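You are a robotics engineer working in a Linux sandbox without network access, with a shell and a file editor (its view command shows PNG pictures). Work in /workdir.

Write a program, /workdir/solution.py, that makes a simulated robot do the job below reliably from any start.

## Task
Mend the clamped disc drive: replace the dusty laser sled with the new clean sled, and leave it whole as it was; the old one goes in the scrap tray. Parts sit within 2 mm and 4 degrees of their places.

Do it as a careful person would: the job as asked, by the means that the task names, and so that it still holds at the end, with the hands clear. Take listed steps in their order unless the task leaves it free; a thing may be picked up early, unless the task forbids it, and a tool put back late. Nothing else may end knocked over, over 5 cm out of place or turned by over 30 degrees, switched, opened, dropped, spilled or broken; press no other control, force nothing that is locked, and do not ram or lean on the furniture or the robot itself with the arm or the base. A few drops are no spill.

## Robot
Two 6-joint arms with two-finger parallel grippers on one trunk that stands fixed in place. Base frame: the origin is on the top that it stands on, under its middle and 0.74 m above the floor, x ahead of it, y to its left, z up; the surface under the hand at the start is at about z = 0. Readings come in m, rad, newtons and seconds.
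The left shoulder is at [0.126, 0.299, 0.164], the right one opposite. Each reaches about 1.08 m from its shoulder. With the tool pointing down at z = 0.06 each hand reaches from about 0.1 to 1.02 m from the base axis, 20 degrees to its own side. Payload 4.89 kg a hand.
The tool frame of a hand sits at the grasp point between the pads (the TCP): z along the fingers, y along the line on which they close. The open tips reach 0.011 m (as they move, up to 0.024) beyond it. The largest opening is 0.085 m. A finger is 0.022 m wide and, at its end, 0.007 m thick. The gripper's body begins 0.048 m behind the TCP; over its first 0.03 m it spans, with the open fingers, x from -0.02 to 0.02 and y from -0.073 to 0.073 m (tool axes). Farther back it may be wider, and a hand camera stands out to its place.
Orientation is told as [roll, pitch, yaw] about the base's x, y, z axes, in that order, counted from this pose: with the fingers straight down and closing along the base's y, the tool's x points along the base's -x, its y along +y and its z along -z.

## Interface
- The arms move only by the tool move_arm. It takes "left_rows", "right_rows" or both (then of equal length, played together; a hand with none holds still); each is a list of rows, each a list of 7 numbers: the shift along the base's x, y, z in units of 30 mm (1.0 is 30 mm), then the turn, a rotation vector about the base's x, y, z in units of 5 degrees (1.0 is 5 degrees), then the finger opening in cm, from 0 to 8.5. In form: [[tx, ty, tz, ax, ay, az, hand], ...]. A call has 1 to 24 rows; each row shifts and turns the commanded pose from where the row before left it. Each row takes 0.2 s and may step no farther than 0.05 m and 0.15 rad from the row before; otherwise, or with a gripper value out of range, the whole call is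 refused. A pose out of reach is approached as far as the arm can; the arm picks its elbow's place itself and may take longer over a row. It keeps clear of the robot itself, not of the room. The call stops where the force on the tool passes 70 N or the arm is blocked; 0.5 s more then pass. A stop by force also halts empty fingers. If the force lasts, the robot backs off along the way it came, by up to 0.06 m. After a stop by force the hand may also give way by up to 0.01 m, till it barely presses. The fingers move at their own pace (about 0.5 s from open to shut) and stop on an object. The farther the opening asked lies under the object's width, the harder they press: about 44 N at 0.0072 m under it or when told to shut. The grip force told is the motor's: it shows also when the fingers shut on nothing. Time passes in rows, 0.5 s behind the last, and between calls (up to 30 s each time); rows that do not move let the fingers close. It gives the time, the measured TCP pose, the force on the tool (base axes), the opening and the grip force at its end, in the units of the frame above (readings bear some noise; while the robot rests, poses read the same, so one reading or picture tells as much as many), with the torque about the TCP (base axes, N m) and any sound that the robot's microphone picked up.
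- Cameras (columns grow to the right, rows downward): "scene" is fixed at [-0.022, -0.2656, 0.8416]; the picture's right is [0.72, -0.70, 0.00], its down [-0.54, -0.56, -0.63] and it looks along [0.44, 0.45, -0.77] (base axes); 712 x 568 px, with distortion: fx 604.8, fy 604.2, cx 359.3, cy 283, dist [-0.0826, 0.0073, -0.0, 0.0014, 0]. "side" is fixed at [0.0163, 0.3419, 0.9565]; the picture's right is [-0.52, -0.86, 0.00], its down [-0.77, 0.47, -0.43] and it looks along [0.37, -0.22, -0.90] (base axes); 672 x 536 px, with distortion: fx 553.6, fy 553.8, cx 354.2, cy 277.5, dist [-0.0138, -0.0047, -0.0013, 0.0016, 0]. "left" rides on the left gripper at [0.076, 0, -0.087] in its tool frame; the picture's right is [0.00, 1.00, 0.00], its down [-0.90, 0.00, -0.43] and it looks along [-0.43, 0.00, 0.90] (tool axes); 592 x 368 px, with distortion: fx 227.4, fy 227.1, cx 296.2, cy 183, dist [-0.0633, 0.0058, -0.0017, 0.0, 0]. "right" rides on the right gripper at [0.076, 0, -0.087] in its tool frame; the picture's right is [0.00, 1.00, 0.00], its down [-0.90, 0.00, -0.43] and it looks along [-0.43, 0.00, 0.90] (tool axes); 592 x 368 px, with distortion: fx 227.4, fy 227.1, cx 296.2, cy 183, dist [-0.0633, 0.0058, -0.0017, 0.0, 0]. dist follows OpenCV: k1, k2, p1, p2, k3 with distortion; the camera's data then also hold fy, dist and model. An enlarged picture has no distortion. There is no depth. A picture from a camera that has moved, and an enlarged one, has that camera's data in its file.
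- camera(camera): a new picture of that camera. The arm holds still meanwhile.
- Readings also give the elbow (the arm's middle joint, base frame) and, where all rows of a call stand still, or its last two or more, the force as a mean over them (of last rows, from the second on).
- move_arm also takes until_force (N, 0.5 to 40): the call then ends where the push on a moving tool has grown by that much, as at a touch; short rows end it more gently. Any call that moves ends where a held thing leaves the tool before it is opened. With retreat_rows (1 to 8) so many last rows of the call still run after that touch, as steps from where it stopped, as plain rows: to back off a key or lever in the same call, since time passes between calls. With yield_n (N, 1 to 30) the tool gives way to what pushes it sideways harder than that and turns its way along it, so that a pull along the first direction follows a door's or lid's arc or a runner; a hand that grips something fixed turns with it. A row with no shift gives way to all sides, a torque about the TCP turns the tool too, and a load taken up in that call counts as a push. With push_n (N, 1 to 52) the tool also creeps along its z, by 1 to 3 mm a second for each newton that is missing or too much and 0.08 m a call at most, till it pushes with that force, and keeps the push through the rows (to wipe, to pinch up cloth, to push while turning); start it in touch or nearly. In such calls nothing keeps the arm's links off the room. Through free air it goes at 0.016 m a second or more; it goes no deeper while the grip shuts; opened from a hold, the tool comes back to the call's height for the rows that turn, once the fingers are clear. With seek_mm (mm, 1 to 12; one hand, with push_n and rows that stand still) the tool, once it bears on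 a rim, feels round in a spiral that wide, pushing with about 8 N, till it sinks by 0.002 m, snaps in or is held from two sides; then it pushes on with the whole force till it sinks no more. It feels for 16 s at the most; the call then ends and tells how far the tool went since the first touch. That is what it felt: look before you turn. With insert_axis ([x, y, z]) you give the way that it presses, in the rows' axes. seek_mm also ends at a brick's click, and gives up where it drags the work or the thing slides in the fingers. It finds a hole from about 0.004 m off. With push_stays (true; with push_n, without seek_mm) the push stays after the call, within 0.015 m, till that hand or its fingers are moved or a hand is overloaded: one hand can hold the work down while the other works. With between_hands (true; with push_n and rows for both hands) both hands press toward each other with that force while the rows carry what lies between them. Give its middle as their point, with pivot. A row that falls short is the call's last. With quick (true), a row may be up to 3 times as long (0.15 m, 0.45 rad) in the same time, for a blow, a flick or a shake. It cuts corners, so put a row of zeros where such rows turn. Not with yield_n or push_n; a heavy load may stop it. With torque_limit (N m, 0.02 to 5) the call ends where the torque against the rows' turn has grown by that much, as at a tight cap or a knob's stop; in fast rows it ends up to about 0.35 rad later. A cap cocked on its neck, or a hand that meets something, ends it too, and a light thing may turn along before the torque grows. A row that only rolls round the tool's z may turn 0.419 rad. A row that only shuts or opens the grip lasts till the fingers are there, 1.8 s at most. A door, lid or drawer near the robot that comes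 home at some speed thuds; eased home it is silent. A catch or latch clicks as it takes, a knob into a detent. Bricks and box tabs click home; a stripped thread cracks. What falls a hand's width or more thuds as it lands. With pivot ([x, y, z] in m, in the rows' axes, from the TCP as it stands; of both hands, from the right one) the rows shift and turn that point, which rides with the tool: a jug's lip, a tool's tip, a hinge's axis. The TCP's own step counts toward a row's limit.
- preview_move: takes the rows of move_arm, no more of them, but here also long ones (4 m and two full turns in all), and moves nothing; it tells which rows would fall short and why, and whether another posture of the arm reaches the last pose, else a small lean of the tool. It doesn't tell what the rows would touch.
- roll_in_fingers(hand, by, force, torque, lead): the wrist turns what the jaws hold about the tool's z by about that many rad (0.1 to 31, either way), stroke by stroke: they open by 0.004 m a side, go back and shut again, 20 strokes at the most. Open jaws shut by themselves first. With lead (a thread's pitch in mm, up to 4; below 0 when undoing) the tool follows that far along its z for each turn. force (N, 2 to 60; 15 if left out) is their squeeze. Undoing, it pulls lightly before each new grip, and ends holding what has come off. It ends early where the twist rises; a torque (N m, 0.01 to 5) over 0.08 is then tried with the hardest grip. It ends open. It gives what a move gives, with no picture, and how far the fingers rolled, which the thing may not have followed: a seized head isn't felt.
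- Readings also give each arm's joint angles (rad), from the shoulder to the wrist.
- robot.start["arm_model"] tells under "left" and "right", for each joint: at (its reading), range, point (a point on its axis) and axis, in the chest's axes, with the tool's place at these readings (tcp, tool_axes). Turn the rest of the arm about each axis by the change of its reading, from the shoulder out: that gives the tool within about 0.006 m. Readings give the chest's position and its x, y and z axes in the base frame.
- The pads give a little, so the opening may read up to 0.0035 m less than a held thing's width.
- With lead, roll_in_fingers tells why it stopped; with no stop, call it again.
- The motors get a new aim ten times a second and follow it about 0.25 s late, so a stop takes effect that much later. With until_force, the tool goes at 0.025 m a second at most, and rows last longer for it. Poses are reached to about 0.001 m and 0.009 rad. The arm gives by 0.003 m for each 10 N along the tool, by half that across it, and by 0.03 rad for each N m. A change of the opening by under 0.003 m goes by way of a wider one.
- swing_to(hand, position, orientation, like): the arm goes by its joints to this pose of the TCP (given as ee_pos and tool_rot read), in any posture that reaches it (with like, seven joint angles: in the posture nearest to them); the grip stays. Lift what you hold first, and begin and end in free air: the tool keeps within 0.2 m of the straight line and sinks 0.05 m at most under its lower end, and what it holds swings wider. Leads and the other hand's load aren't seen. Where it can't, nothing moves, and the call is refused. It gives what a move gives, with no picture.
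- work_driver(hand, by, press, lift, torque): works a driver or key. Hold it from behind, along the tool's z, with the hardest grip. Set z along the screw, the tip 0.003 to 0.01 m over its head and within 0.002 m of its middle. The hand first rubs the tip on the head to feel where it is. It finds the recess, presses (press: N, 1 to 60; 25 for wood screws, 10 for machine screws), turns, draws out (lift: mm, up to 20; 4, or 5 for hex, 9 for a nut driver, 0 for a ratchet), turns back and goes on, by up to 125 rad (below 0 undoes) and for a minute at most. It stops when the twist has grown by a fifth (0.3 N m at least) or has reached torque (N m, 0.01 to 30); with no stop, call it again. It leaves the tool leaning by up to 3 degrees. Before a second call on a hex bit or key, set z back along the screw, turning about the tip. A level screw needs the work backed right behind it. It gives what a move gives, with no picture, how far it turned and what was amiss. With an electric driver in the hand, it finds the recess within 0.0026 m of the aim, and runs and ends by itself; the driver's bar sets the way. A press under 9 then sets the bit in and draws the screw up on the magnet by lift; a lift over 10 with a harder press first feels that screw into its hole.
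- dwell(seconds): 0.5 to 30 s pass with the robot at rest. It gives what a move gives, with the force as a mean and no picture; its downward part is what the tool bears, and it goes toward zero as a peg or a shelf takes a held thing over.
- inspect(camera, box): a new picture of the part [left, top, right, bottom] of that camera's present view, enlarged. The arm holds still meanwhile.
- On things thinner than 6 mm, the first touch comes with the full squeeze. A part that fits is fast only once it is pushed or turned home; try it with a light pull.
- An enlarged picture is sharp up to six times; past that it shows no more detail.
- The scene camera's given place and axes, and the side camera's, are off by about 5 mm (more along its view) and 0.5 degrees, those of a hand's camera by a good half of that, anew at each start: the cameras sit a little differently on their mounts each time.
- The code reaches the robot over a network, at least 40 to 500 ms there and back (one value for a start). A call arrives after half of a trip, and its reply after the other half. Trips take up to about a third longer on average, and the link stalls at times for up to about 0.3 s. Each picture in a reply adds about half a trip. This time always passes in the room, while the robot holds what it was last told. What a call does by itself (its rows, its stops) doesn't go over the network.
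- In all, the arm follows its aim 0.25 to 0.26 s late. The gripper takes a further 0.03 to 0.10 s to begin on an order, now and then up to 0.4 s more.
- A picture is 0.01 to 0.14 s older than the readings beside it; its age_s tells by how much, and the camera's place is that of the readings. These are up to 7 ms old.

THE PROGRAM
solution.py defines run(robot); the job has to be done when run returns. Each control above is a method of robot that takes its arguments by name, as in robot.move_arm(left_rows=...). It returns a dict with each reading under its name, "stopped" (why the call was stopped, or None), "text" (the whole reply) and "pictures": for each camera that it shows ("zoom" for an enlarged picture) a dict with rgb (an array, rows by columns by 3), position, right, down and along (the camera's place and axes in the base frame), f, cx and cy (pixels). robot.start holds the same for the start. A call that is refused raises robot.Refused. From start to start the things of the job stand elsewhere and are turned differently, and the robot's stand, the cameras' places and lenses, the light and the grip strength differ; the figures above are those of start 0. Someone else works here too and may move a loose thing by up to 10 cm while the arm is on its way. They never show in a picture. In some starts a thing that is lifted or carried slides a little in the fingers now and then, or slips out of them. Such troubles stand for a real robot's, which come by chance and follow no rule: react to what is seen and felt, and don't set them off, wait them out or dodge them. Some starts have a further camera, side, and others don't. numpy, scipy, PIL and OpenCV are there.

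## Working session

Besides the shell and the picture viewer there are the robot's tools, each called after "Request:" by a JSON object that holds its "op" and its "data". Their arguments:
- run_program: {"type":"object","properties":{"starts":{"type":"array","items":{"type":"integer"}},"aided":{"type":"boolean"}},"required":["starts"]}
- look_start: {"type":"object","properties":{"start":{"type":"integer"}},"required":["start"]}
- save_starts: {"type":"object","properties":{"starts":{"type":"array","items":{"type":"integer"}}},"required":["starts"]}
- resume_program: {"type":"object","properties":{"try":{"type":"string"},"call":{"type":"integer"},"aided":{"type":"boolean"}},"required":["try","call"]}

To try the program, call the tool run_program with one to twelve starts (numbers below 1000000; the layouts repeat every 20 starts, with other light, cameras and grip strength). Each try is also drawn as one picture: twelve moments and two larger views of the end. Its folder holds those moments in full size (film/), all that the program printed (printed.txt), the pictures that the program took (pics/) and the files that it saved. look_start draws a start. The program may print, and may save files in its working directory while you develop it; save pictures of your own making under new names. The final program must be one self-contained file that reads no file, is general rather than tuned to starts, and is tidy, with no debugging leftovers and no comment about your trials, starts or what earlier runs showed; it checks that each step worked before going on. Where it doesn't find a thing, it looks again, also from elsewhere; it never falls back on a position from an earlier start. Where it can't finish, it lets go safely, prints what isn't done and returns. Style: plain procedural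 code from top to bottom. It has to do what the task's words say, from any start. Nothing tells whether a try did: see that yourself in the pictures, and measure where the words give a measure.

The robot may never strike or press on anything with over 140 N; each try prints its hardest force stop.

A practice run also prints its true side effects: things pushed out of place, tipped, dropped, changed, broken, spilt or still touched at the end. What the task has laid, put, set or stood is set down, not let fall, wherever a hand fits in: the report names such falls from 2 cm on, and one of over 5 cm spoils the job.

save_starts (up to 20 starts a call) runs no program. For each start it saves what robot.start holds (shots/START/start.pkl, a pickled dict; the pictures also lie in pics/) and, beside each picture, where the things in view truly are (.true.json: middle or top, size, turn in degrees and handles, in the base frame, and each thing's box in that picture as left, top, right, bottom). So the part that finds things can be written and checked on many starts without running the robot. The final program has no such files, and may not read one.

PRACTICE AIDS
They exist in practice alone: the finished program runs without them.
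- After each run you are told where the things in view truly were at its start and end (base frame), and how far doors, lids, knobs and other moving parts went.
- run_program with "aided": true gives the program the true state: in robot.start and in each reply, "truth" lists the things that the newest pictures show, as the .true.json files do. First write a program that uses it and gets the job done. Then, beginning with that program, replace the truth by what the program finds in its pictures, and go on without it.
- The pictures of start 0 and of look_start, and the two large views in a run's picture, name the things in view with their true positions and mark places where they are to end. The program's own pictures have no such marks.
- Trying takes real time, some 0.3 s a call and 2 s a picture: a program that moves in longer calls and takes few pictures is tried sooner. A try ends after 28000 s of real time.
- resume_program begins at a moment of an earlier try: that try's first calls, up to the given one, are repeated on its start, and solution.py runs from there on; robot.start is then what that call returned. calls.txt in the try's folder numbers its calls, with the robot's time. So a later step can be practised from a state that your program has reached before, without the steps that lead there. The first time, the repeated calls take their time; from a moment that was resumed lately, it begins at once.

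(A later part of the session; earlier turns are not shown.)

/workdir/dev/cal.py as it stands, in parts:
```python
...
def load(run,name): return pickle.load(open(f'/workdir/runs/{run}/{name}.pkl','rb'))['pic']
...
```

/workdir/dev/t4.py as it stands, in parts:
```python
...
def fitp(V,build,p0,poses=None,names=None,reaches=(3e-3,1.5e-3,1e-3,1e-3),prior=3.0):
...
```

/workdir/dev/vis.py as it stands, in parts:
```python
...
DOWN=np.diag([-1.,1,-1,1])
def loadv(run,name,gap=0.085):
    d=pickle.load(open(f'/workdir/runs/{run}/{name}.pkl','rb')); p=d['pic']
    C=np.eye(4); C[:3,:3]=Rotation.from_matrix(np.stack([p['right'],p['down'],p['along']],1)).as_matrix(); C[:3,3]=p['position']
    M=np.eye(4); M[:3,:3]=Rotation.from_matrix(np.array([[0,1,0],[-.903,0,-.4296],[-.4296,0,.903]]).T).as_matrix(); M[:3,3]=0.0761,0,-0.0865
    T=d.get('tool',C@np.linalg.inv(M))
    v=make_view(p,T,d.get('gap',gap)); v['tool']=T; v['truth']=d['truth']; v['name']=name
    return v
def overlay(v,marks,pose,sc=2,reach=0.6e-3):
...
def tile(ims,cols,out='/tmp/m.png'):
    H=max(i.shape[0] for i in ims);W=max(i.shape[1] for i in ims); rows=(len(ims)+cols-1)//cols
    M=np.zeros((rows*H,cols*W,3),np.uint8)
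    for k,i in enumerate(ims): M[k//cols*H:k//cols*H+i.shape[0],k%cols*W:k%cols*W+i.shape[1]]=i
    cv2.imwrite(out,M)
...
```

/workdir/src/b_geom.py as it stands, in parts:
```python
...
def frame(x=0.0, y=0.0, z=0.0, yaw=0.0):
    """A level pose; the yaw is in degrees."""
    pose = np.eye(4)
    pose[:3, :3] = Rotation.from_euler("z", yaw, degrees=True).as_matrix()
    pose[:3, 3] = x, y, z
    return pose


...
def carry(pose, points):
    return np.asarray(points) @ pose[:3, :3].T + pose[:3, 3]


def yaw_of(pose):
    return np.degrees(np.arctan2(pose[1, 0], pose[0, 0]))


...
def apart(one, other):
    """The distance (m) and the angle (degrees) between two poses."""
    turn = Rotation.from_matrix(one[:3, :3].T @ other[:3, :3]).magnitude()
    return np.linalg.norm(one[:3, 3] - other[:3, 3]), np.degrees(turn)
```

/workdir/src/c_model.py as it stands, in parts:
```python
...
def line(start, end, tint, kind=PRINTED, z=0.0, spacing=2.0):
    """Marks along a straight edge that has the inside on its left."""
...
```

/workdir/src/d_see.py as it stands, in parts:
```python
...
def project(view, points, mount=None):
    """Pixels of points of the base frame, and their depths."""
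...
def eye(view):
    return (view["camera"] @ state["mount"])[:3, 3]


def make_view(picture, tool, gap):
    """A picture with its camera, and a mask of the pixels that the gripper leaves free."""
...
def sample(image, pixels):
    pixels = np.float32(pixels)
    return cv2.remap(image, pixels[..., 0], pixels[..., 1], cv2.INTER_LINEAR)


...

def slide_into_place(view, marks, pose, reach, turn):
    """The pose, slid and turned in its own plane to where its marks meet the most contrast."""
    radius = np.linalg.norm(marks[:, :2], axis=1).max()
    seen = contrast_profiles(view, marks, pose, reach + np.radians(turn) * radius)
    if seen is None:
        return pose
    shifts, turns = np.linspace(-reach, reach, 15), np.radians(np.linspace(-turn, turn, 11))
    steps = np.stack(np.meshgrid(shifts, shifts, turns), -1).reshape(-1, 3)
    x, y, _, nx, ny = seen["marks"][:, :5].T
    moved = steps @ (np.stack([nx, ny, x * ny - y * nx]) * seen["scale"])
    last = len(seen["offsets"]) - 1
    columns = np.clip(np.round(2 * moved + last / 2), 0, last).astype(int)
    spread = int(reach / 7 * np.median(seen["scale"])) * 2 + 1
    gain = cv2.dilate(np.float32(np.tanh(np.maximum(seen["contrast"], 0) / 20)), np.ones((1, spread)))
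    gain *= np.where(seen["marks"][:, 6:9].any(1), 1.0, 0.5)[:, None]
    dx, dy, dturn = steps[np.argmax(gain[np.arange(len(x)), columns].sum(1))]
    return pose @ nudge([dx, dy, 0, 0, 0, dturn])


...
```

View /tmp/m.png

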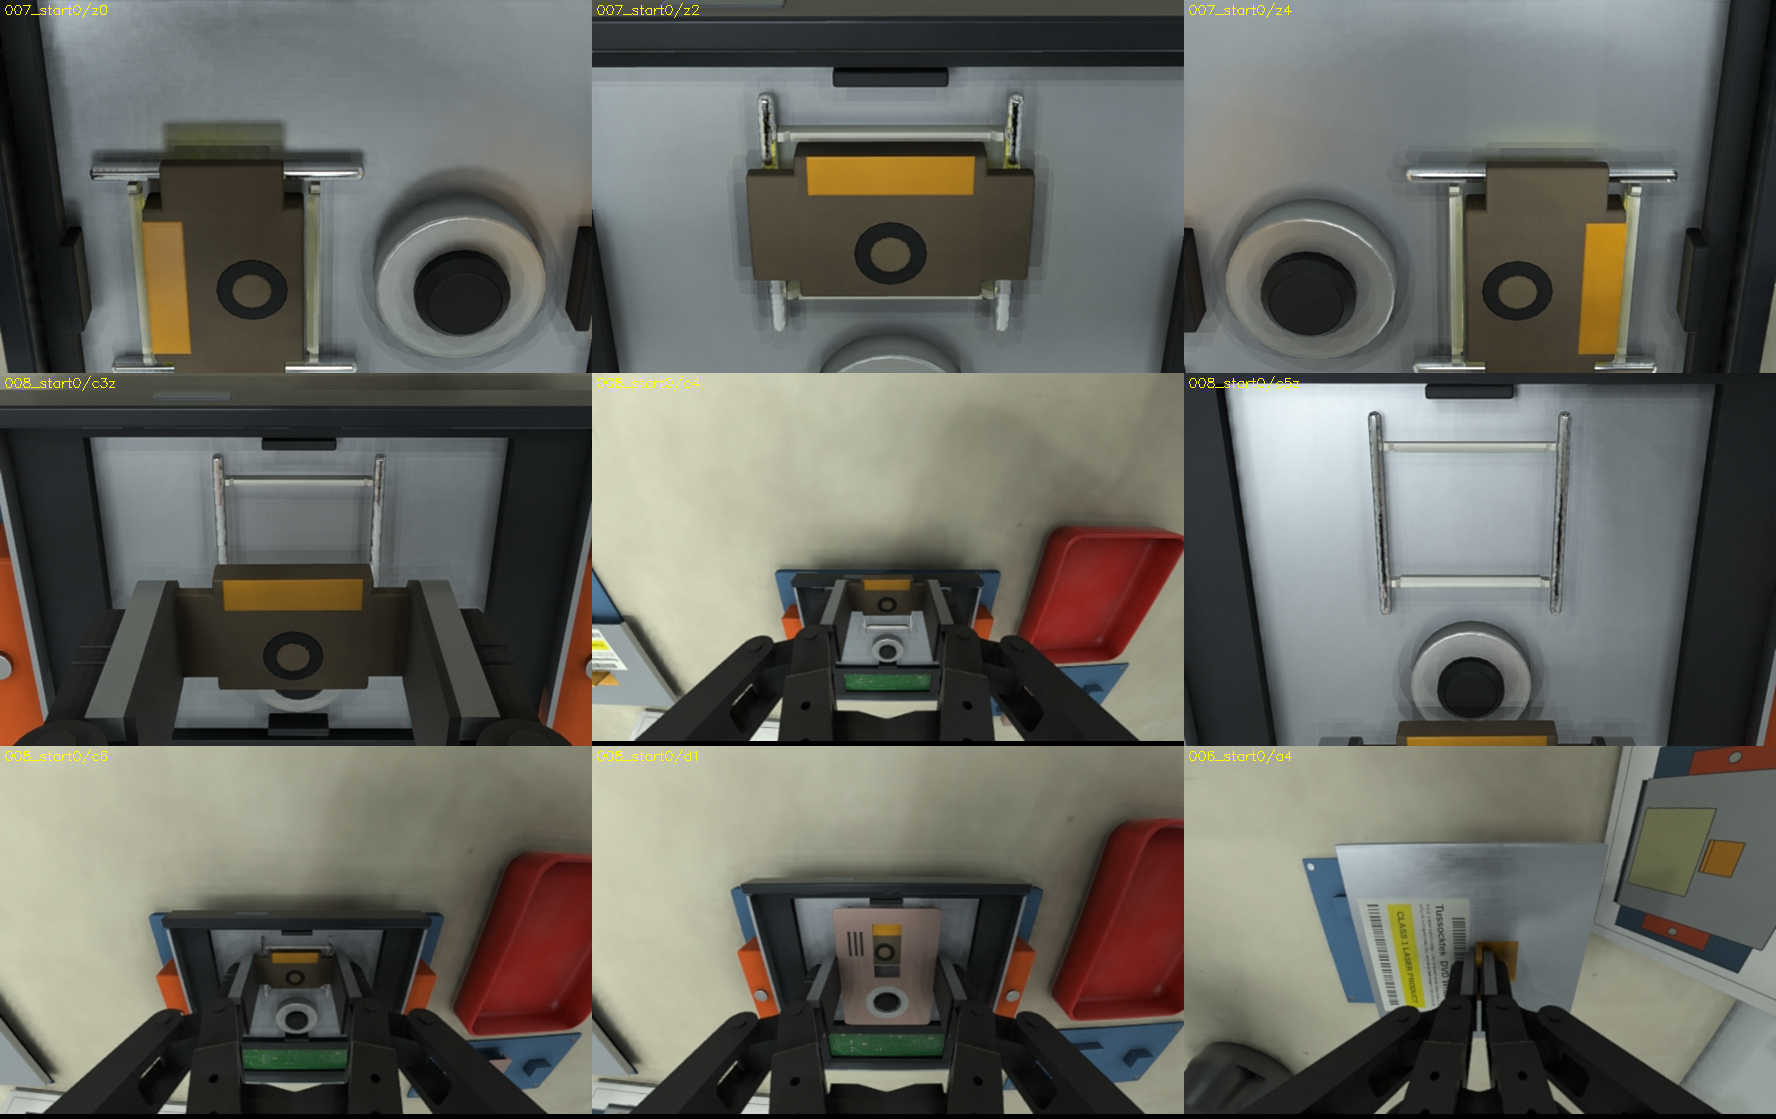

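```bash
cd /workdir/dev && cat > t5.py <<'EOF'
from t4 import *
RED=(0.8,-0.4,-0.4)
V=[loadv('004_start0','v%d'%k) for k in (0,2,4,6,8,14,15,16)]
def tray(p):
    x0,x1,y0,y1,z=p;r=16
    return line((x0+r,y0),(x1-r,y0),RED,RIM,z,(x1-x0-2*r)/12)+line((x1,y0+r),(x1,y1-r),RED,RIM,z,(y1-y0-2*r)/12)+line((x1-r,y1),(x0+r,y1),RED,RIM,z,(x1-x0-2*r)/12)+line((x0,y1-r),(x0,y0+r),RED,RIM,z,(y1-y0-2*r)/12)
a=fitp(V,tray,[255,385,295,395,25],names='x0 x1 y0 y1 z'.split())
ims=[overlay(v,np.array(tray(a)),np.eye(4),1) for v in V[:6]]
# clamps and base
V=[loadv('004_start0','v%d'%k) for k in range(11)]
def clamp(p):
    x0,x1,y,z=p; c=172.5
    return line((x1,c+y),(x0,c+y),ANY,0,z,(x1-x0)/10)+line((x0,c-y),(x1,c-y),ANY,0,z,(x1-x0)/10)+sum([line((x,c+s*70),(x,c+s*85),ANY,0,z,3) for x in (x0,x1) for s in (1,-1)],[])
b=fitp(V,clamp,[326,386,87,28],names='x0 x1 y z'.split())
def base(p):
    x0,x1,y,z=p; c=172.5
    return line((x1,c+y),(x0,c+y),BLUE,RIM,z,(x1-x0)/10)+line((x0,c-y),(x1,c-y),BLUE,RIM,z,(x1-x0)/10)+sum([line((x1,c+s*92-5),(x1,c+s*92+5),BLUE,RIM,z,3)+line((x0,c+s*92+5),(x0,c+s*92-5),BLUE,RIM,z,3) for s in (1,-1)],[])
c=fitp(V,base,[298,414,102,8],names='x0 x1 y z'.split(),reaches=(6e-3,3e-3,1.5e-3,1e-3))
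ims+=[overlay(V[k],np.array(clamp(b)+base(c)),np.eye(4),1) for k in (1,3,10)]
tile(ims,3)
EOF
python3 t5.py
```

```text
Traceback (most recent call last):
  File "/workdir/dev/t5.py", line 7, in <module>
    a=fitp(V,tray,[255,385,295,395,25],names='x0 x1 y0 y1 z'.split())
  File "/workdir/dev/t4.py", line 14, in fitp
    r=least_squares(f,p,loss='cauchy'); p=r.x
  File "/workdir/dev/t4.py", line 11, in f
    px=project(v,carry(T,Mq[s['marks'][:,10].astype(int),:3]))[0]
                         ~~^^^^^^^^^^^^^^^^^^^^^^^^^^^^^^^^^
IndexError: index 28 is out of bounds for axis 0 with size 28
```

View /tmp/m.png

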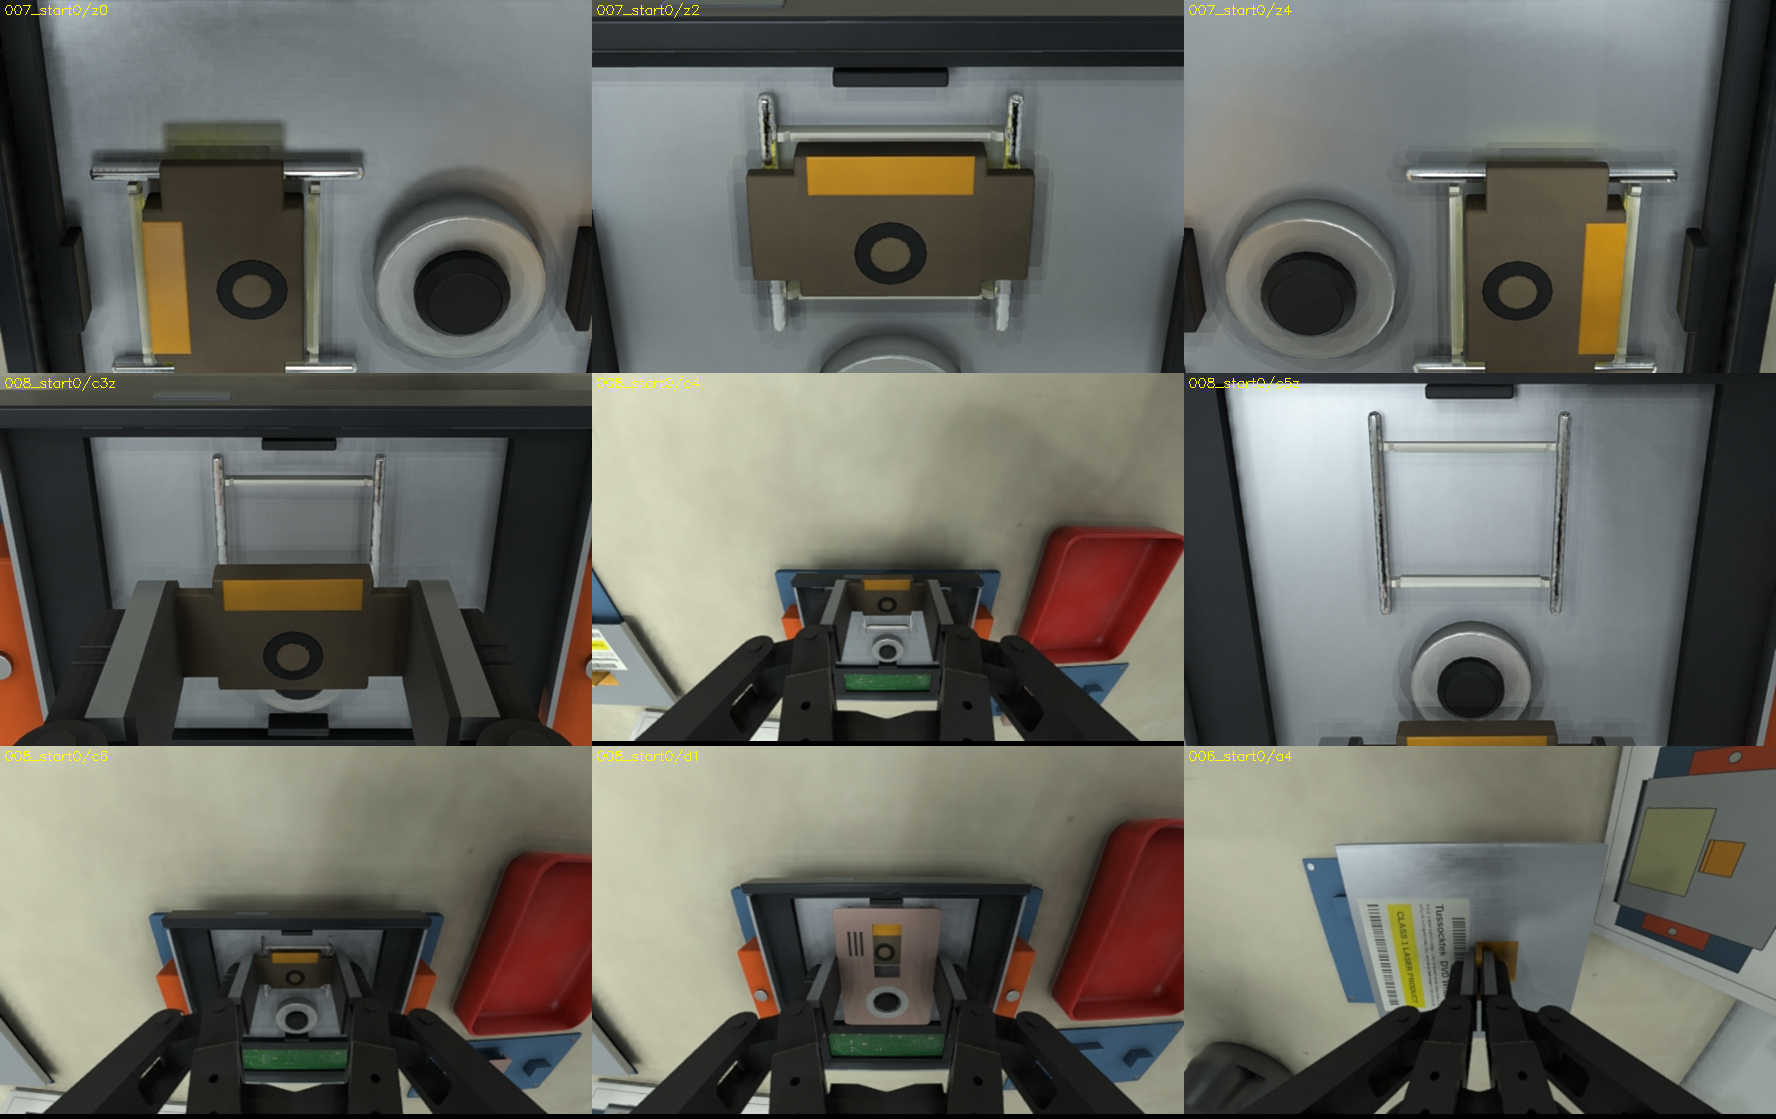

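```bash
cd /workdir/dev && sed -i 's/line((x,c+s\*70),(x,c+s\*85),ANY,0,z,3)/line((x,c+s*70),(x,c+s*85),ANY,0,z,3.1)/; s/RIM,z,3)/RIM,z,3.1)/g' t5.py && sed -i 's/def base(p):/def base(p):/' t5.py && python3 - <<'EOF'
s=open('t5.py').read()
print(s[:0])
EOF
python3 t5.py 2>&1 | tail -5
```

```text
           ~~~~~~^^^^^^^^^^^^^^^^^^^^^^^^^^^^^^
  File "/workdir/dev/t4.py", line 11, in f
    px=project(v,carry(T,Mq[s['marks'][:,10].astype(int),:3]))[0]
                         ~~^^^^^^^^^^^^^^^^^^^^^^^^^^^^^^^^^
IndexError: index 28 is out of bounds for axis 0 with size 28
```

```bash
cd /workdir/dev && sed -i "s/r=least_squares(f,p,loss='cauchy'); p=r.x/r=least_squares(lambda d:f(p+d),p*0,loss='cauchy'); p=p+r.x/" t4.py && python3 t5.py 2>&1 | tail -5
```

```text
x0=254.84(0.06) x1=384.50(0.05) y0=295.98(0.11) y1=394.96(0.07) z=24.44(0.10)
x0=324.83(0.03) x1=384.88(0.05) y=87.63(0.05) z=26.31(0.12)
x0=295.16(0.11) x1=414.64(0.22) y=99.58(0.48) z=5.49(0.43)
```

View /tmp/m.png

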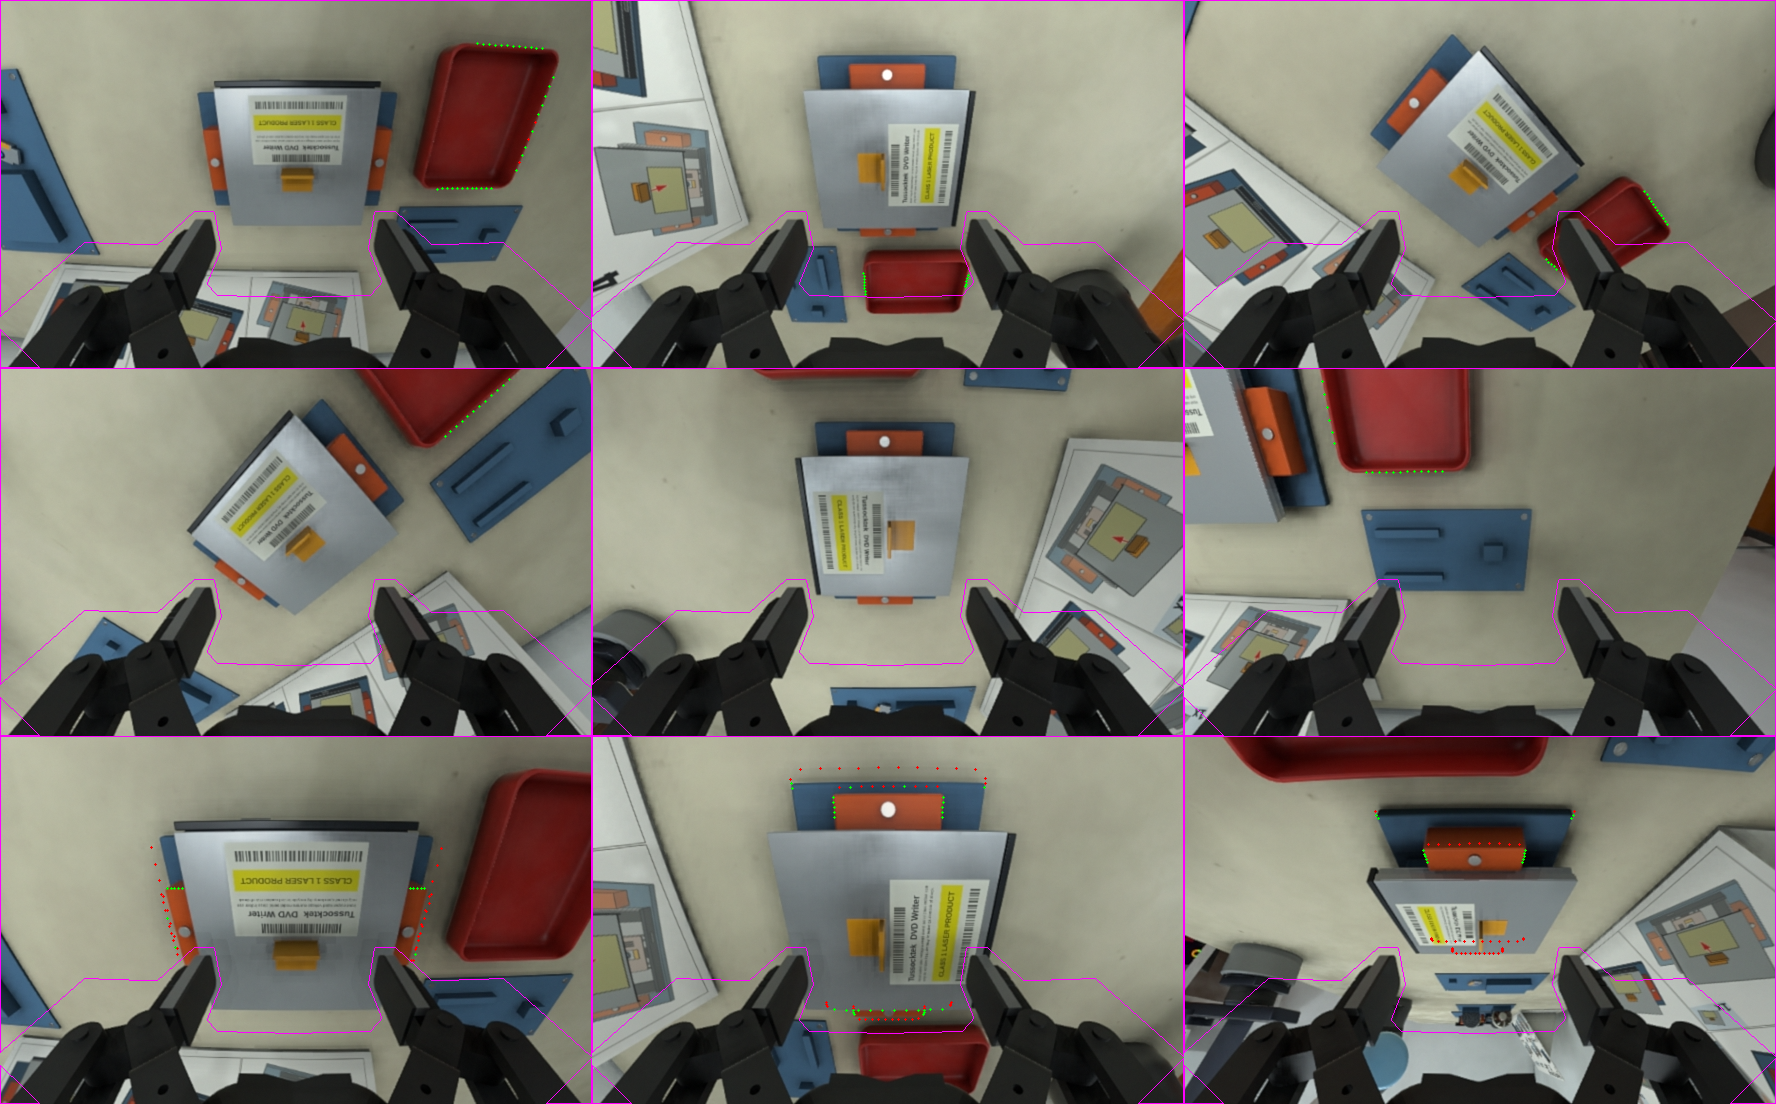

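```bash
cd /workdir && cat > src/c_model.py <<'EOF'


# ---------------------------------------------------------------- what the things look like
# Sizes are in mm, in the thing's own frame: the origin lies in the middle of its top face,
# and x points to the back of the drive.
# A mark is a point on an edge: place (3), outward normal (3), tint (3) and kind (1).
# The tint is the colour by which the inside exceeds the outside; ANY takes any contrast.

ANY, DARK, RED, BLUE = (0, 0, 0), (-0.58, -0.58, -0.58), (0.8, -0.4, -0.4), (-0.8, -0.2, 0.6)
AMBER, YELLOW, COPPER, GREY = (0.7, 0.0, -0.7), (0.4, 0.4, -0.8), (0.8, -0.5, -0.3), (-0.8, 0.5, 0.3)
PRINTED, RIM = 0, 1  # a rim is a clean edge only where its wall faces away from the camera


def box(x0, x1, y0, y1):
    return [(x0, y0), (x1, y0), (x1, y1), (x0, y1)]


def outline(corners, tint, kind, spacing, z=0.0, rounding=0.0):
    """Marks along a closed line of straight edges that has the inside on its left."""
    marks = []
    for start, end in zip(np.float64(corners), np.roll(corners, -1, 0)):
        length = np.linalg.norm(end - start)
        way, margin = (end - start) / length, rounding + min(1.0 + spacing / 2, length / 4)
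        for step in np.linspace(margin, length - margin, max(2, round((length - 2 * rounding) / spacing))):
            marks.append([*(start + step * way) * MM, z * MM, way[1], -way[0], 0, *tint, kind])
    return marks


def circle(x, y, radius, tint, count, z=0.0):
    angles = np.arange(count) * 2 * np.pi / count
    return [[(x + radius * c) * MM, (y + radius * s) * MM, z * MM, c, s, 0, *tint, PRINTED]
            for c, s in zip(np.cos(angles), np.sin(angles))]


LID_MARKS = (outline(box(-65.6, 64.8, -65.9, 65.9), ANY, RIM, 4)
             + outline(box(-60.4, -1.85, -39.3, 39.3), ANY, PRINTED, 4)
             + outline(box(-45.05, -32.45, -36, 36), YELLOW, PRINTED, 2))
PLATE_MARKS = (outline(box(-38, 38, -26, 26), COPPER, RIM, 2, rounding=4)
               + outline(box(-30, 2, -7, 7)[::-1], ANY, RIM, 2)
               + circle(20, 0, 12.3, GREY, 40)
               + [mark for y in (-13, -16, -19) for mark in outline(box(-26, -12, y - 0.7, y + 0.7), DARK, PRINTED, 3)])
SLED_MARKS = (outline([(12, -14), (12, 14), (9, 14), (9, 21), (-9, 21), (-9, 14), (-12, 14), (-12, -14),
                       (-9, -14), (-9, -21), (9, -21), (9, -14)], ANY, RIM, 1.2)
              + outline(box(-12, -6, -12, 12), AMBER, PRINTED, 1.2)
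              + circle(4, 0, 5.45, DARK, 28) + circle(4, 0, 2.93, ANY, 16))
TRAY_MARKS = outline(box(-65, 65, -49.6, 49.6), RED, RIM, 5, rounding=14)
BLOCK_MAT_MARKS = (outline(box(-116, 116, -79.5, 79.5), BLUE, PRINTED, 10)
                   + outline(box(-11.3, 84.6, -48, 48), ANY, PRINTED, 6, z=14.5)
                   + outline(box(-91.7, -75.9, 31.2, 48.9), ANY, PRINTED, 3, z=9.5))
BAR_MAT_MARKS = (outline(box(-45.2, 45.2, -78.8, 78.8), BLUE, PRINTED, 8)
                 + outline(box(-27.2, -19.8, -66, -6.5), ANY, PRINTED, 5, z=7.8)
                 + outline(box(20.8, 28.2, -66, -6.5), ANY, PRINTED, 5, z=7.8))
EOF
python3 - <<'EOF'
s=open('/workdir/src/d_see.py').read()
a=s.index('def slide_into_place'); b=s.index('FREE = ')
new='''def search(view, marks, centre, span, count):
    """The best few level poses, within `span` of a point and at its height, with their scores."""
    marks = marks[np.abs(marks[:, 2]) < MM]
    marks = marks[::1 + len(marks) // 90]
    radius = np.linalg.norm(marks[:, :2], axis=1).max()
    cell = max(radius / 35, 0.7 * (eye(view)[2] - centre[2]) / view["f"])
    rim, size = int(radius / cell) + 2, 2 * int(span / cell) + 1
    steps = (np.arange(size + 2 * rim) - size // 2 - rim) * cell
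    x, y = np.meshgrid(centre[0] + steps, centre[1] + steps, indexing="ij")
    pixels, depth = project(view, np.stack([x, y, np.full_like(x, centre[2])], -1))
    blur = 0.4 * cell * view["f"] / np.linalg.norm(eye(view) - centre)
    top = sample(cv2.GaussianBlur(view["rgb"], (0, 0), blur), pixels)
    hidden = cv2.erode(sample(view["free"], pixels) * (depth > 0.03), np.ones((5, 5))) == 0
    by_x, by_y = cv2.Sobel(top, -1, 0, 1) / 4, cv2.Sobel(top, -1, 1, 0) / 4
    weights = np.where(marks[:, 6:9].any(1), 1.0, 0.5)
    answers, found = {}, []
    for yaw in np.linspace(-180, 180, int(np.pi * radius / cell), endpoint=False):
        turned = frame(yaw=yaw)
        cells = np.int32(np.round(carry(turned, marks[:, :3])[:, :2] / cell)) + rim
        ways = np.round((np.degrees(np.arctan2(marks[:, 4], marks[:, 3])) + yaw) / 22.5) % 16
        score = np.zeros((size, size), np.float32)
        for (i, j), way, tint, weight in zip(cells, ways, map(tuple, marks[:, 6:9]), weights):
            if (way, tint) not in answers:
                c, s = np.float32([np.cos(way * np.pi / 8), np.sin(way * np.pi / 8)])
                across, along = -c * by_x - s * by_y, s * by_x - c * by_y
                if any(tint):
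                    contrast = across @ np.float32(tint) - np.abs(along @ np.float32(tint))
                else:
                    contrast = (np.linalg.norm(across, axis=2) - np.linalg.norm(along, axis=2)) / 3 ** 0.5
                answer = np.tanh(np.maximum(contrast, 0) / 12)
                answer = 0.7 * cv2.dilate(answer, np.ones((3, 3))) + 0.3 * answer
                answers[way, tint] = np.float32(weight * np.where(hidden, 0.25, answer) / weights.sum())
            score += answers[way, tint][i:i + size, j:j + size]
        for _ in range(3):
            _, best, _, (j, i) = cv2.minMaxLoc(score)
            found.append((best, frame(x[i + rim, 0], y[0, j + rim], centre[2], yaw)))
            cv2.circle(score, (j, i), rim // 2, 0, -1)
    found.sort(key=lambda entry: -entry[0])
    distinct = []
    for score, pose in found:
        if all(np.greater(apart(pose, other), (radius / 2, 25)).any() for _, other in distinct):
            distinct.append((score, pose))
        if len(distinct) == count:
            break
    return distinct


'''
open('/workdir/src/d_see.py','w').write(s[:a]+new+s[b:])
EOF
cd dev && cat > t6.py <<'EOF'
from vis import *
import json,time
T=dict(lid=(LID_MARKS,0.036,'taped drive lid'),sled=(SLED_MARKS,0.012,'clean sled'),tray=(TRAY_MARKS,0.025,'scrap tray'),mat1=(BLOCK_MAT_MARKS,0.003,None),mat2=(BAR_MAT_MARKS,0.003,None))
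for s in range(int(sys.argv[1]),int(sys.argv[2])):
    d=pickle.load(open(f'../shots/{s}/start.pkl','rb'))
    truth={}
    for f in glob.glob(f'../shots/{s}/pics/*.true.json'):
        for t in json.load(open(f))['things']:
            if 'centre' in t: truth[t['name']]=t
    lid=np.array(truth['taped drive lid']['centre'])
    for h in ('left','right'):
        tool=frame(*d[h+'_ee_pos'])@DOWN
        v=make_view(d['pictures'][h],tool,0.085)
        for k,(M,z,name) in T.items():
            c=np.array(truth[name]['centre'][:2]) if name in truth else lid[:2]+dict(mat1=(0.0273,-0.3519),mat2=(0.1083,0.199)).get(k,(9,9))
            if abs(c[1]-tool[1,3])>0.3: continue
            t=time.time(); r=search(v,np.array(M),np.array([tool[0,3]-0.03,tool[1,3],z]),0.35,4); t=time.time()-t
            print(s,h,k,'%.1fs'%t,' '.join('%s%.2f(%d,%d,%d)'%('*' if np.linalg.norm(p[:2,3]-c)<0.015 else ' ',sc,*((p[:2,3]-c)*1e3),yaw_of(p)) for sc,p in r))
EOF
python3 t6.py 0 20
```

```text
0 left tray 0.2s *0.73(0,0,-180) *0.71(-1,0,-1)  0.70(13,-8,90)  0.68(13,-8,-90)
0 left mat2 0.1s *1.00(-1,0,-180) *0.99(-1,-2,-1)  0.56(-128,-114,-90)  0.55(-128,-114,90)
0 right lid 0.2s *0.95(-1,-1,1)  0.77(-74,-1,-180)  0.64(-3,34,-87)  0.62(-3,-38,80)
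0 right sled 0.8s *0.96(0,0,-24) *0.63(0,-1,6)  0.63(7,345,-180) *0.60(0,0,-55)
0 right mat1 0.1s *1.00(1,0,-180) *0.98(1,-3,1)  0.62(-26,369,-87)  0.62(-26,369,90)
1 left tray 0.2s *0.76(-2,0,-180) *0.74(-2,0,-1) *0.71(10,-6,90) *0.70(10,-6,-90)
1 left mat2 0.1s *1.00(-4,-2,-180) *0.99(-4,-2,-1)  0.58(-123,-152,-90)  0.57(-123,-152,90)
1 right lid 0.2s *0.82(2,-1,-1)  0.72(-75,-1,-180)  0.65(-2,31,-90)  0.62(-5,-38,84)
1 right sled 0.9s  0.70(45,363,-174)  0.66(24,378,2)  0.64(24,336,-2)  0.63(24,363,2)
1 right mat1 0.1s *0.78(-4,0,-180) *0.77(0,0,-1)  0.54(254,287,-104)  0.53(-35,373,87)
2 left lid 0.2s *0.96(-2,0,1)  0.77(-77,-3,-180)  0.64(-7,38,-84)  0.55(-7,-31,87)
2 left tray 0.2s *0.84(-1,-1,-180) *0.83(-3,-1,1)  0.64(10,-11,90)  0.63(10,-11,-90)
2 left mat2 0.1s *1.00(-2,0,-180) *0.99(-2,0,1)  0.58(-144,-222,-180)  0.58(-144,-219,-1)
2 right lid 0.2s  0.57(333,-263,64)  0.57(232,-218,-87)  0.56(237,-211,-1)  0.56(245,-104,-8)
2 right sled 0.8s  0.60(227,193,-106)  0.58(223,35,-100)  0.56(225,153,94)  0.55(528,259,-15)
2 right mat1 0.1s *0.62(2,0,1) *0.61(-1,3,-180)  0.55(320,125,84)  0.54(320,125,-97)
3 left tray 0.2s *0.82(4,11,-180) *0.82(4,11,1)  0.61(18,5,90)  0.60(18,5,-90)
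3 left mat2 0.1s *1.00(2,8,-180) *0.99(2,8,1)  0.56(-123,-107,-90)  0.56(-123,-107,90)
3 right lid 0.2s *0.95(0,-3,-1)  0.75(-75,-3,-180)  0.63(207,-224,-87)  0.63(2,-39,87)
3 right sled 0.6s *0.98(0,-1,-16) *0.71(-2,-1,10)  0.67(-28,359,-173)  0.66(18,340,-180)
3 right mat1 0.1s *1.00(-2,-3,-180) *0.99(-2,-3,-1)  0.62(-22,369,-87)  0.62(-22,369,94)
4 left tray 0.2s  0.49(152,372,-180)  0.49(53,-2,90)  0.49(53,2,-87)  0.49(152,372,-1)
4 left mat2 0.1s *1.00(2,1,-180) *0.99(0,1,-1)  0.51(-85,-183,-176)  0.50(-85,-183,4)
4 right lid 0.2s  0.66(247,-101,-8)  0.58(78,-322,-90)  0.58(242,35,-8)  0.57(237,-254,67)
4 right sled 1.2s  0.58(265,184,-113)  0.55(278,139,87)  0.50(266,16,-102)  0.49(266,142,82)
4 right mat1 0.1s *0.61(2,8,-180) *0.61(2,12,-1)  0.57(14,545,1)  0.57(14,545,-180)
5 left lid 0.2s  0.64(414,-32,51)  0.49(-3,47,-90)  0.46(240,3,-1)  0.46(97,203,4)
5 left tray 0.2s  0.54(51,-11,90)  0.53(51,-9,-90)  0.50(37,-2,-176)  0.50(161,363,-176)
5 left mat2 0.1s *1.00(0,-1,-180) *0.99(0,-1,-1)  0.55(-84,-216,-1)  0.54(-84,-213,176)
5 right lid 0.2s *0.84(2,0,-1)  0.72(-72,0,-180)  0.62(234,-226,-94)  0.62(231,-254,94)
5 right sled 1.0s *0.99(3,0,19)  0.69(33,401,-180)  0.65(13,372,2) *0.65(3,1,-8)
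5 right mat1 0.1s *0.79(5,1,-180) *0.78(5,1,-1)  0.62(248,150,87)  0.62(248,150,-94)
6 left lid 0.2s *0.83(0,2,1)  0.74(-74,2,-180)  0.61(-4,41,-84)  0.54(-4,179,-90)
6 left tray 0.2s  0.68(33,0,1) *0.68(4,-1,-180)  0.63(16,-10,90)  0.62(18,-10,-90)
6 left mat2 0.1s *1.00(-1,-1,-180) *0.98(-1,-1,-1)  0.53(-84,-216,-1)  0.53(-84,-219,-180)
6 right lid 0.2s *0.70(4,1,-1)  0.62(-2,35,-90)  0.60(-70,1,-180)  0.60(-2,-37,87)
6 right sled 1.1s  0.62(45,339,-180)  0.62(26,303,-2)  0.61(26,349,2)  0.60(26,317,-2)
6 right mat1 0.1s *0.78(3,0,-180) *0.77(3,0,1)  0.52(387,266,-90)  0.52(387,266,90)
7 left lid 0.2s *0.96(2,-1,1)  0.77(-73,-1,-180)  0.68(-2,37,-84)  0.55(0,-32,84)
7 left tray 0.2s *1.00(3,-2,-180) *0.99(3,-2,1)  0.66(18,-14,90)  0.65(18,-14,-90)
7 left mat2 0.1s *1.00(3,-2,-180) *0.99(3,-2,1)  0.59(-135,-217,176)  0.58(-135,-217,-1)
7 right lid 0.2s *0.85(0,0,1)  0.72(-78,-1,-180)  0.69(391,-279,71)  0.65(-5,32,-90)
7 right sled 0.8s *0.98(0,2,-21)  0.70(26,386,-180) *0.68(0,2,-51)  0.67(6,353,-9)
7 right mat1 0.1s *0.79(1,3,-180) *0.78(1,0,1)  0.68(389,286,-173)  0.68(389,286,4)
8 left mat2 0.1s *0.54(-3,2,-180) *0.54(-3,2,1)  0.49(-94,386,-180)  0.49(-94,386,-1)
8 right sled 0.7s *0.96(-1,-2,-3) *0.73(-3,-3,22)  0.65(-20,-2,-180) *0.63(-3,1,-29)
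8 right tray 0.2s *0.99(-2,-4,156) *0.99(-2,-4,-21)  0.55(16,1,64)  0.55(16,0,-113)
8 right mat1 0.1s *1.00(-2,-2,-180) *0.98(-2,-2,1)  0.57(-33,330,-90)  0.56(-37,330,87)
9 left lid 0.2s *0.97(-2,0,1)  0.78(-77,0,-180)  0.67(-7,42,-84)  0.57(-7,-30,87)
9 left tray 0.2s *0.79(0,0,-180) *0.78(-1,0,1)  0.69(11,-10,90)  0.68(13,-10,-90)
9 left mat2 0.1s *1.00(-2,0,-180) *1.00(-2,0,-1)  0.61(-144,-219,-180)  0.60(-88,-219,-180)
9 right lid 0.2s *0.74(3,0,1)  0.64(-4,28,-87)  0.64(-72,-3,-180)  0.62(223,-182,-4)
9 right sled 1.0s *0.99(-1,1,8)  0.67(0,392,-180)  0.65(-18,397,2) *0.65(-1,0,36)
9 right mat1 0.1s *0.76(-1,3,-1) *0.76(-1,0,-180)  0.56(398,184,-180)  0.55(128,11,8)
10 left mat2 0.1s *1.00(0,-4,-180) *0.98(0,-4,-1)  0.49(-31,30,-90)  0.49(-33,30,90)
10 right lid 0.2s *0.83(-1,-2,1)  0.71(-79,-2,-180)  0.61(-6,31,-90)  0.60(-6,-38,84)
10 right sled 0.8s *0.99(-2,-2,3)  0.67(-14,366,-180) *0.65(-2,0,-27) *0.65(-1,-3,33)
10 right mat1 0.1s *0.79(0,-1,-180) *0.79(0,-5,1)  0.63(377,249,4)  0.63(377,249,-173)
11 left tray 0.2s  0.60(48,-7,90)  0.59(45,-7,-90) *0.57(0,0,-180)  0.56(31,0,4)
11 left mat2 0.1s *0.99(-2,0,-180) *0.99(-2,0,1)  0.58(-88,-185,-176)  0.57(-88,-185,1)
11 right lid 0.2s *0.88(7,-4,1)  0.74(-70,-4,-180)  0.63(0,29,-90)  0.61(0,-43,84)
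11 right sled 0.7s *0.95(4,-1,-32) *0.72(4,0,-6)  0.68(-31,371,-180)  0.63(-31,333,-180)
11 right mat1 0.1s *0.80(6,0,-1) *0.80(2,-3,-180)  0.57(131,-7,176)  0.56(410,149,-90)
12 left tray 0.2s  0.66(34,0,-180)  0.66(32,-1,-1)  0.63(13,-9,-90)  0.63(15,-9,90)
12 left mat2 0.1s *1.00(0,0,-180) *0.99(0,0,1)  0.55(-83,-185,-173)  0.54(-81,-218,4)
12 right lid 0.2s  0.66(-9,33,-90) *0.65(-4,0,-1)  0.60(221,-286,64)  0.60(-4,-41,87)
12 right sled 1.1s *0.99(-4,-2,2) *0.71(-4,-3,28)  0.67(-35,305,-2)  0.66(-14,339,-174)
12 right mat1 0.1s *0.76(1,-5,1) *0.76(-6,-1,-180)  0.62(5,547,-180)  0.62(9,547,-1)
13 left tray 0.2s  0.59(50,-3,90)  0.58(50,-3,-87) *0.56(3,2,-180) *0.55(3,4,-4)
13 left mat2 0.1s *1.00(0,0,-180) *0.99(0,0,-1)  0.48(2,-44,-180)  0.48(2,-44,1)
13 right lid 0.2s *0.85(0,0,-1)  0.73(-77,-2,-176)  0.63(-4,33,-90)  0.59(0,-39,90)
13 right sled 0.9s *0.98(0,-2,0)  0.71(41,382,-174)  0.65(21,363,0) *0.64(0,-4,29)
13 right mat1 0.1s *0.80(6,-1,-180) *0.80(6,-5,1)  0.59(10,551,1)  0.59(10,551,-180)
14 left lid 0.2s *0.95(3,5,1)  0.78(-72,5,-180)  0.69(-4,44,-84)  0.56(-4,-25,90)
14 left tray 0.2s *0.83(5,4,-180) *0.83(3,2,1)  0.59(17,-7,90)  0.58(17,-7,-90)
14 left mat2 0.1s *1.00(0,3,-180) *0.99(0,3,1)  0.59(-136,-209,-180)  0.56(-136,-209,-1)
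14 right lid 0.2s *0.78(-4,2,1)  0.69(-82,-2,-176)  0.64(395,-296,71)  0.60(224,-296,87)
14 right sled 0.9s *0.98(-3,0,8)  0.64(-2,374,-180) *0.62(-4,1,-19)  0.60(-21,335,2)
14 right mat1 0.1s *0.77(-3,0,-180) *0.77(-3,-3,1)  0.52(-42,373,87)  0.52(-42,373,-87)
15 left tray 0.2s *0.99(1,7,-180) *0.99(1,7,1) *0.56(13,0,90) *0.55(13,0,-90)
15 left mat2 0.1s *1.00(-2,5,-180) *0.98(-2,5,-1)  0.57(-136,-212,-1)  0.57(-136,-212,-180)
15 right lid 0.2s *0.96(0,-2,1)  0.77(-74,-4,-180)  0.66(-4,28,-87)  0.65(-4,-38,84)
15 right sled 0.6s *0.98(0,0,-13)  0.71(7,332,-180)  0.68(-41,304,-180)  0.67(-38,345,-173)
15 right mat1 0.1s *1.00(1,-1,-180) *0.99(1,-1,1)  0.59(-26,367,90)  0.59(-22,367,-87)
16 left tray 0.2s *0.83(1,-2,-180) *0.80(1,-2,1)  0.64(13,-10,90)  0.64(13,-10,-90)
16 left mat2 0.1s *1.00(1,-2,-180) *0.99(1,-2,-1)  0.55(-142,-219,-1)  0.55(-127,-113,90)
16 right lid 0.2s *0.84(2,3,-1)  0.72(-75,1,-176)  0.63(394,-248,71)  0.59(215,-216,-87)
16 right sled 0.9s *0.97(0,1,17)  0.66(11,395,-180) *0.64(0,0,46)  0.61(-8,354,0)
16 right mat1 0.1s *0.78(3,0,-180) *0.78(3,0,-1)  0.54(-36,375,87)  0.54(-36,375,-94)
17 left tray 0.2s *0.73(-2,-1,-180) *0.72(-4,-1,1) *0.66(10,-7,90) *0.65(10,-5,-90)
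17 left mat2 0.1s *1.00(-4,-1,-180) *0.99(-4,-1,1)  0.58(-115,-153,-87)  0.57(-115,-153,90)
17 right lid 0.2s *0.87(-4,-1,-1)  0.74(-79,-1,-180)  0.62(-6,34,-90)  0.60(0,-40,80)
17 right sled 0.6s *0.98(-4,-5,-6)  0.70(-56,329,-180)  0.70(-8,345,-173)  0.70(-57,360,-180)
17 right mat1 0.1s *0.81(-4,-7,-180) *0.81(0,-7,1)  0.57(3,545,-180)  0.57(7,549,1)
18 left tray 0.2s  0.66(30,-2,-1)  0.66(30,0,-180) *0.64(11,-9,-90)  0.63(13,-9,90)
18 left mat2 0.1s *1.00(-3,-1,-180) *0.99(-3,-1,1)  0.55(-84,-223,-1)  0.55(-84,-223,176)
18 right lid 0.2s *0.96(0,0,1)  0.76(-74,-1,-180)  0.65(213,-222,-87)  0.64(-4,34,-87)
18 right sled 0.6s *0.97(1,-1,-3) *0.75(0,-2,23)  0.70(55,332,-173)  0.68(8,345,-173)
18 right mat1 0.1s *1.00(0,1,-180) *0.99(0,1,1)  0.63(-26,369,90)  0.62(-26,369,-87)
19 left tray 0.2s *0.76(4,-6,-180) *0.74(0,-6,1)  0.67(14,-12,90)  0.66(14,-12,-90)
19 left mat2 0.1s *0.99(2,-8,-180) *0.98(2,-8,-1)  0.62(-113,-159,-90)  0.61(-113,-159,90)
19 right lid 0.2s *0.84(0,0,1)  0.71(-76,-5,-176)  0.65(-4,31,-90)  0.63(206,-236,-97)
19 right sled 1.0s *1.00(-1,0,8)  0.70(-2,376,-180)  0.69(-20,353,-2)  0.65(-21,338,2)
19 right mat1 0.1s *0.78(0,-1,-180) *0.77(3,2,-1)  0.55(226,214,87)  0.54(226,218,-94)
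```

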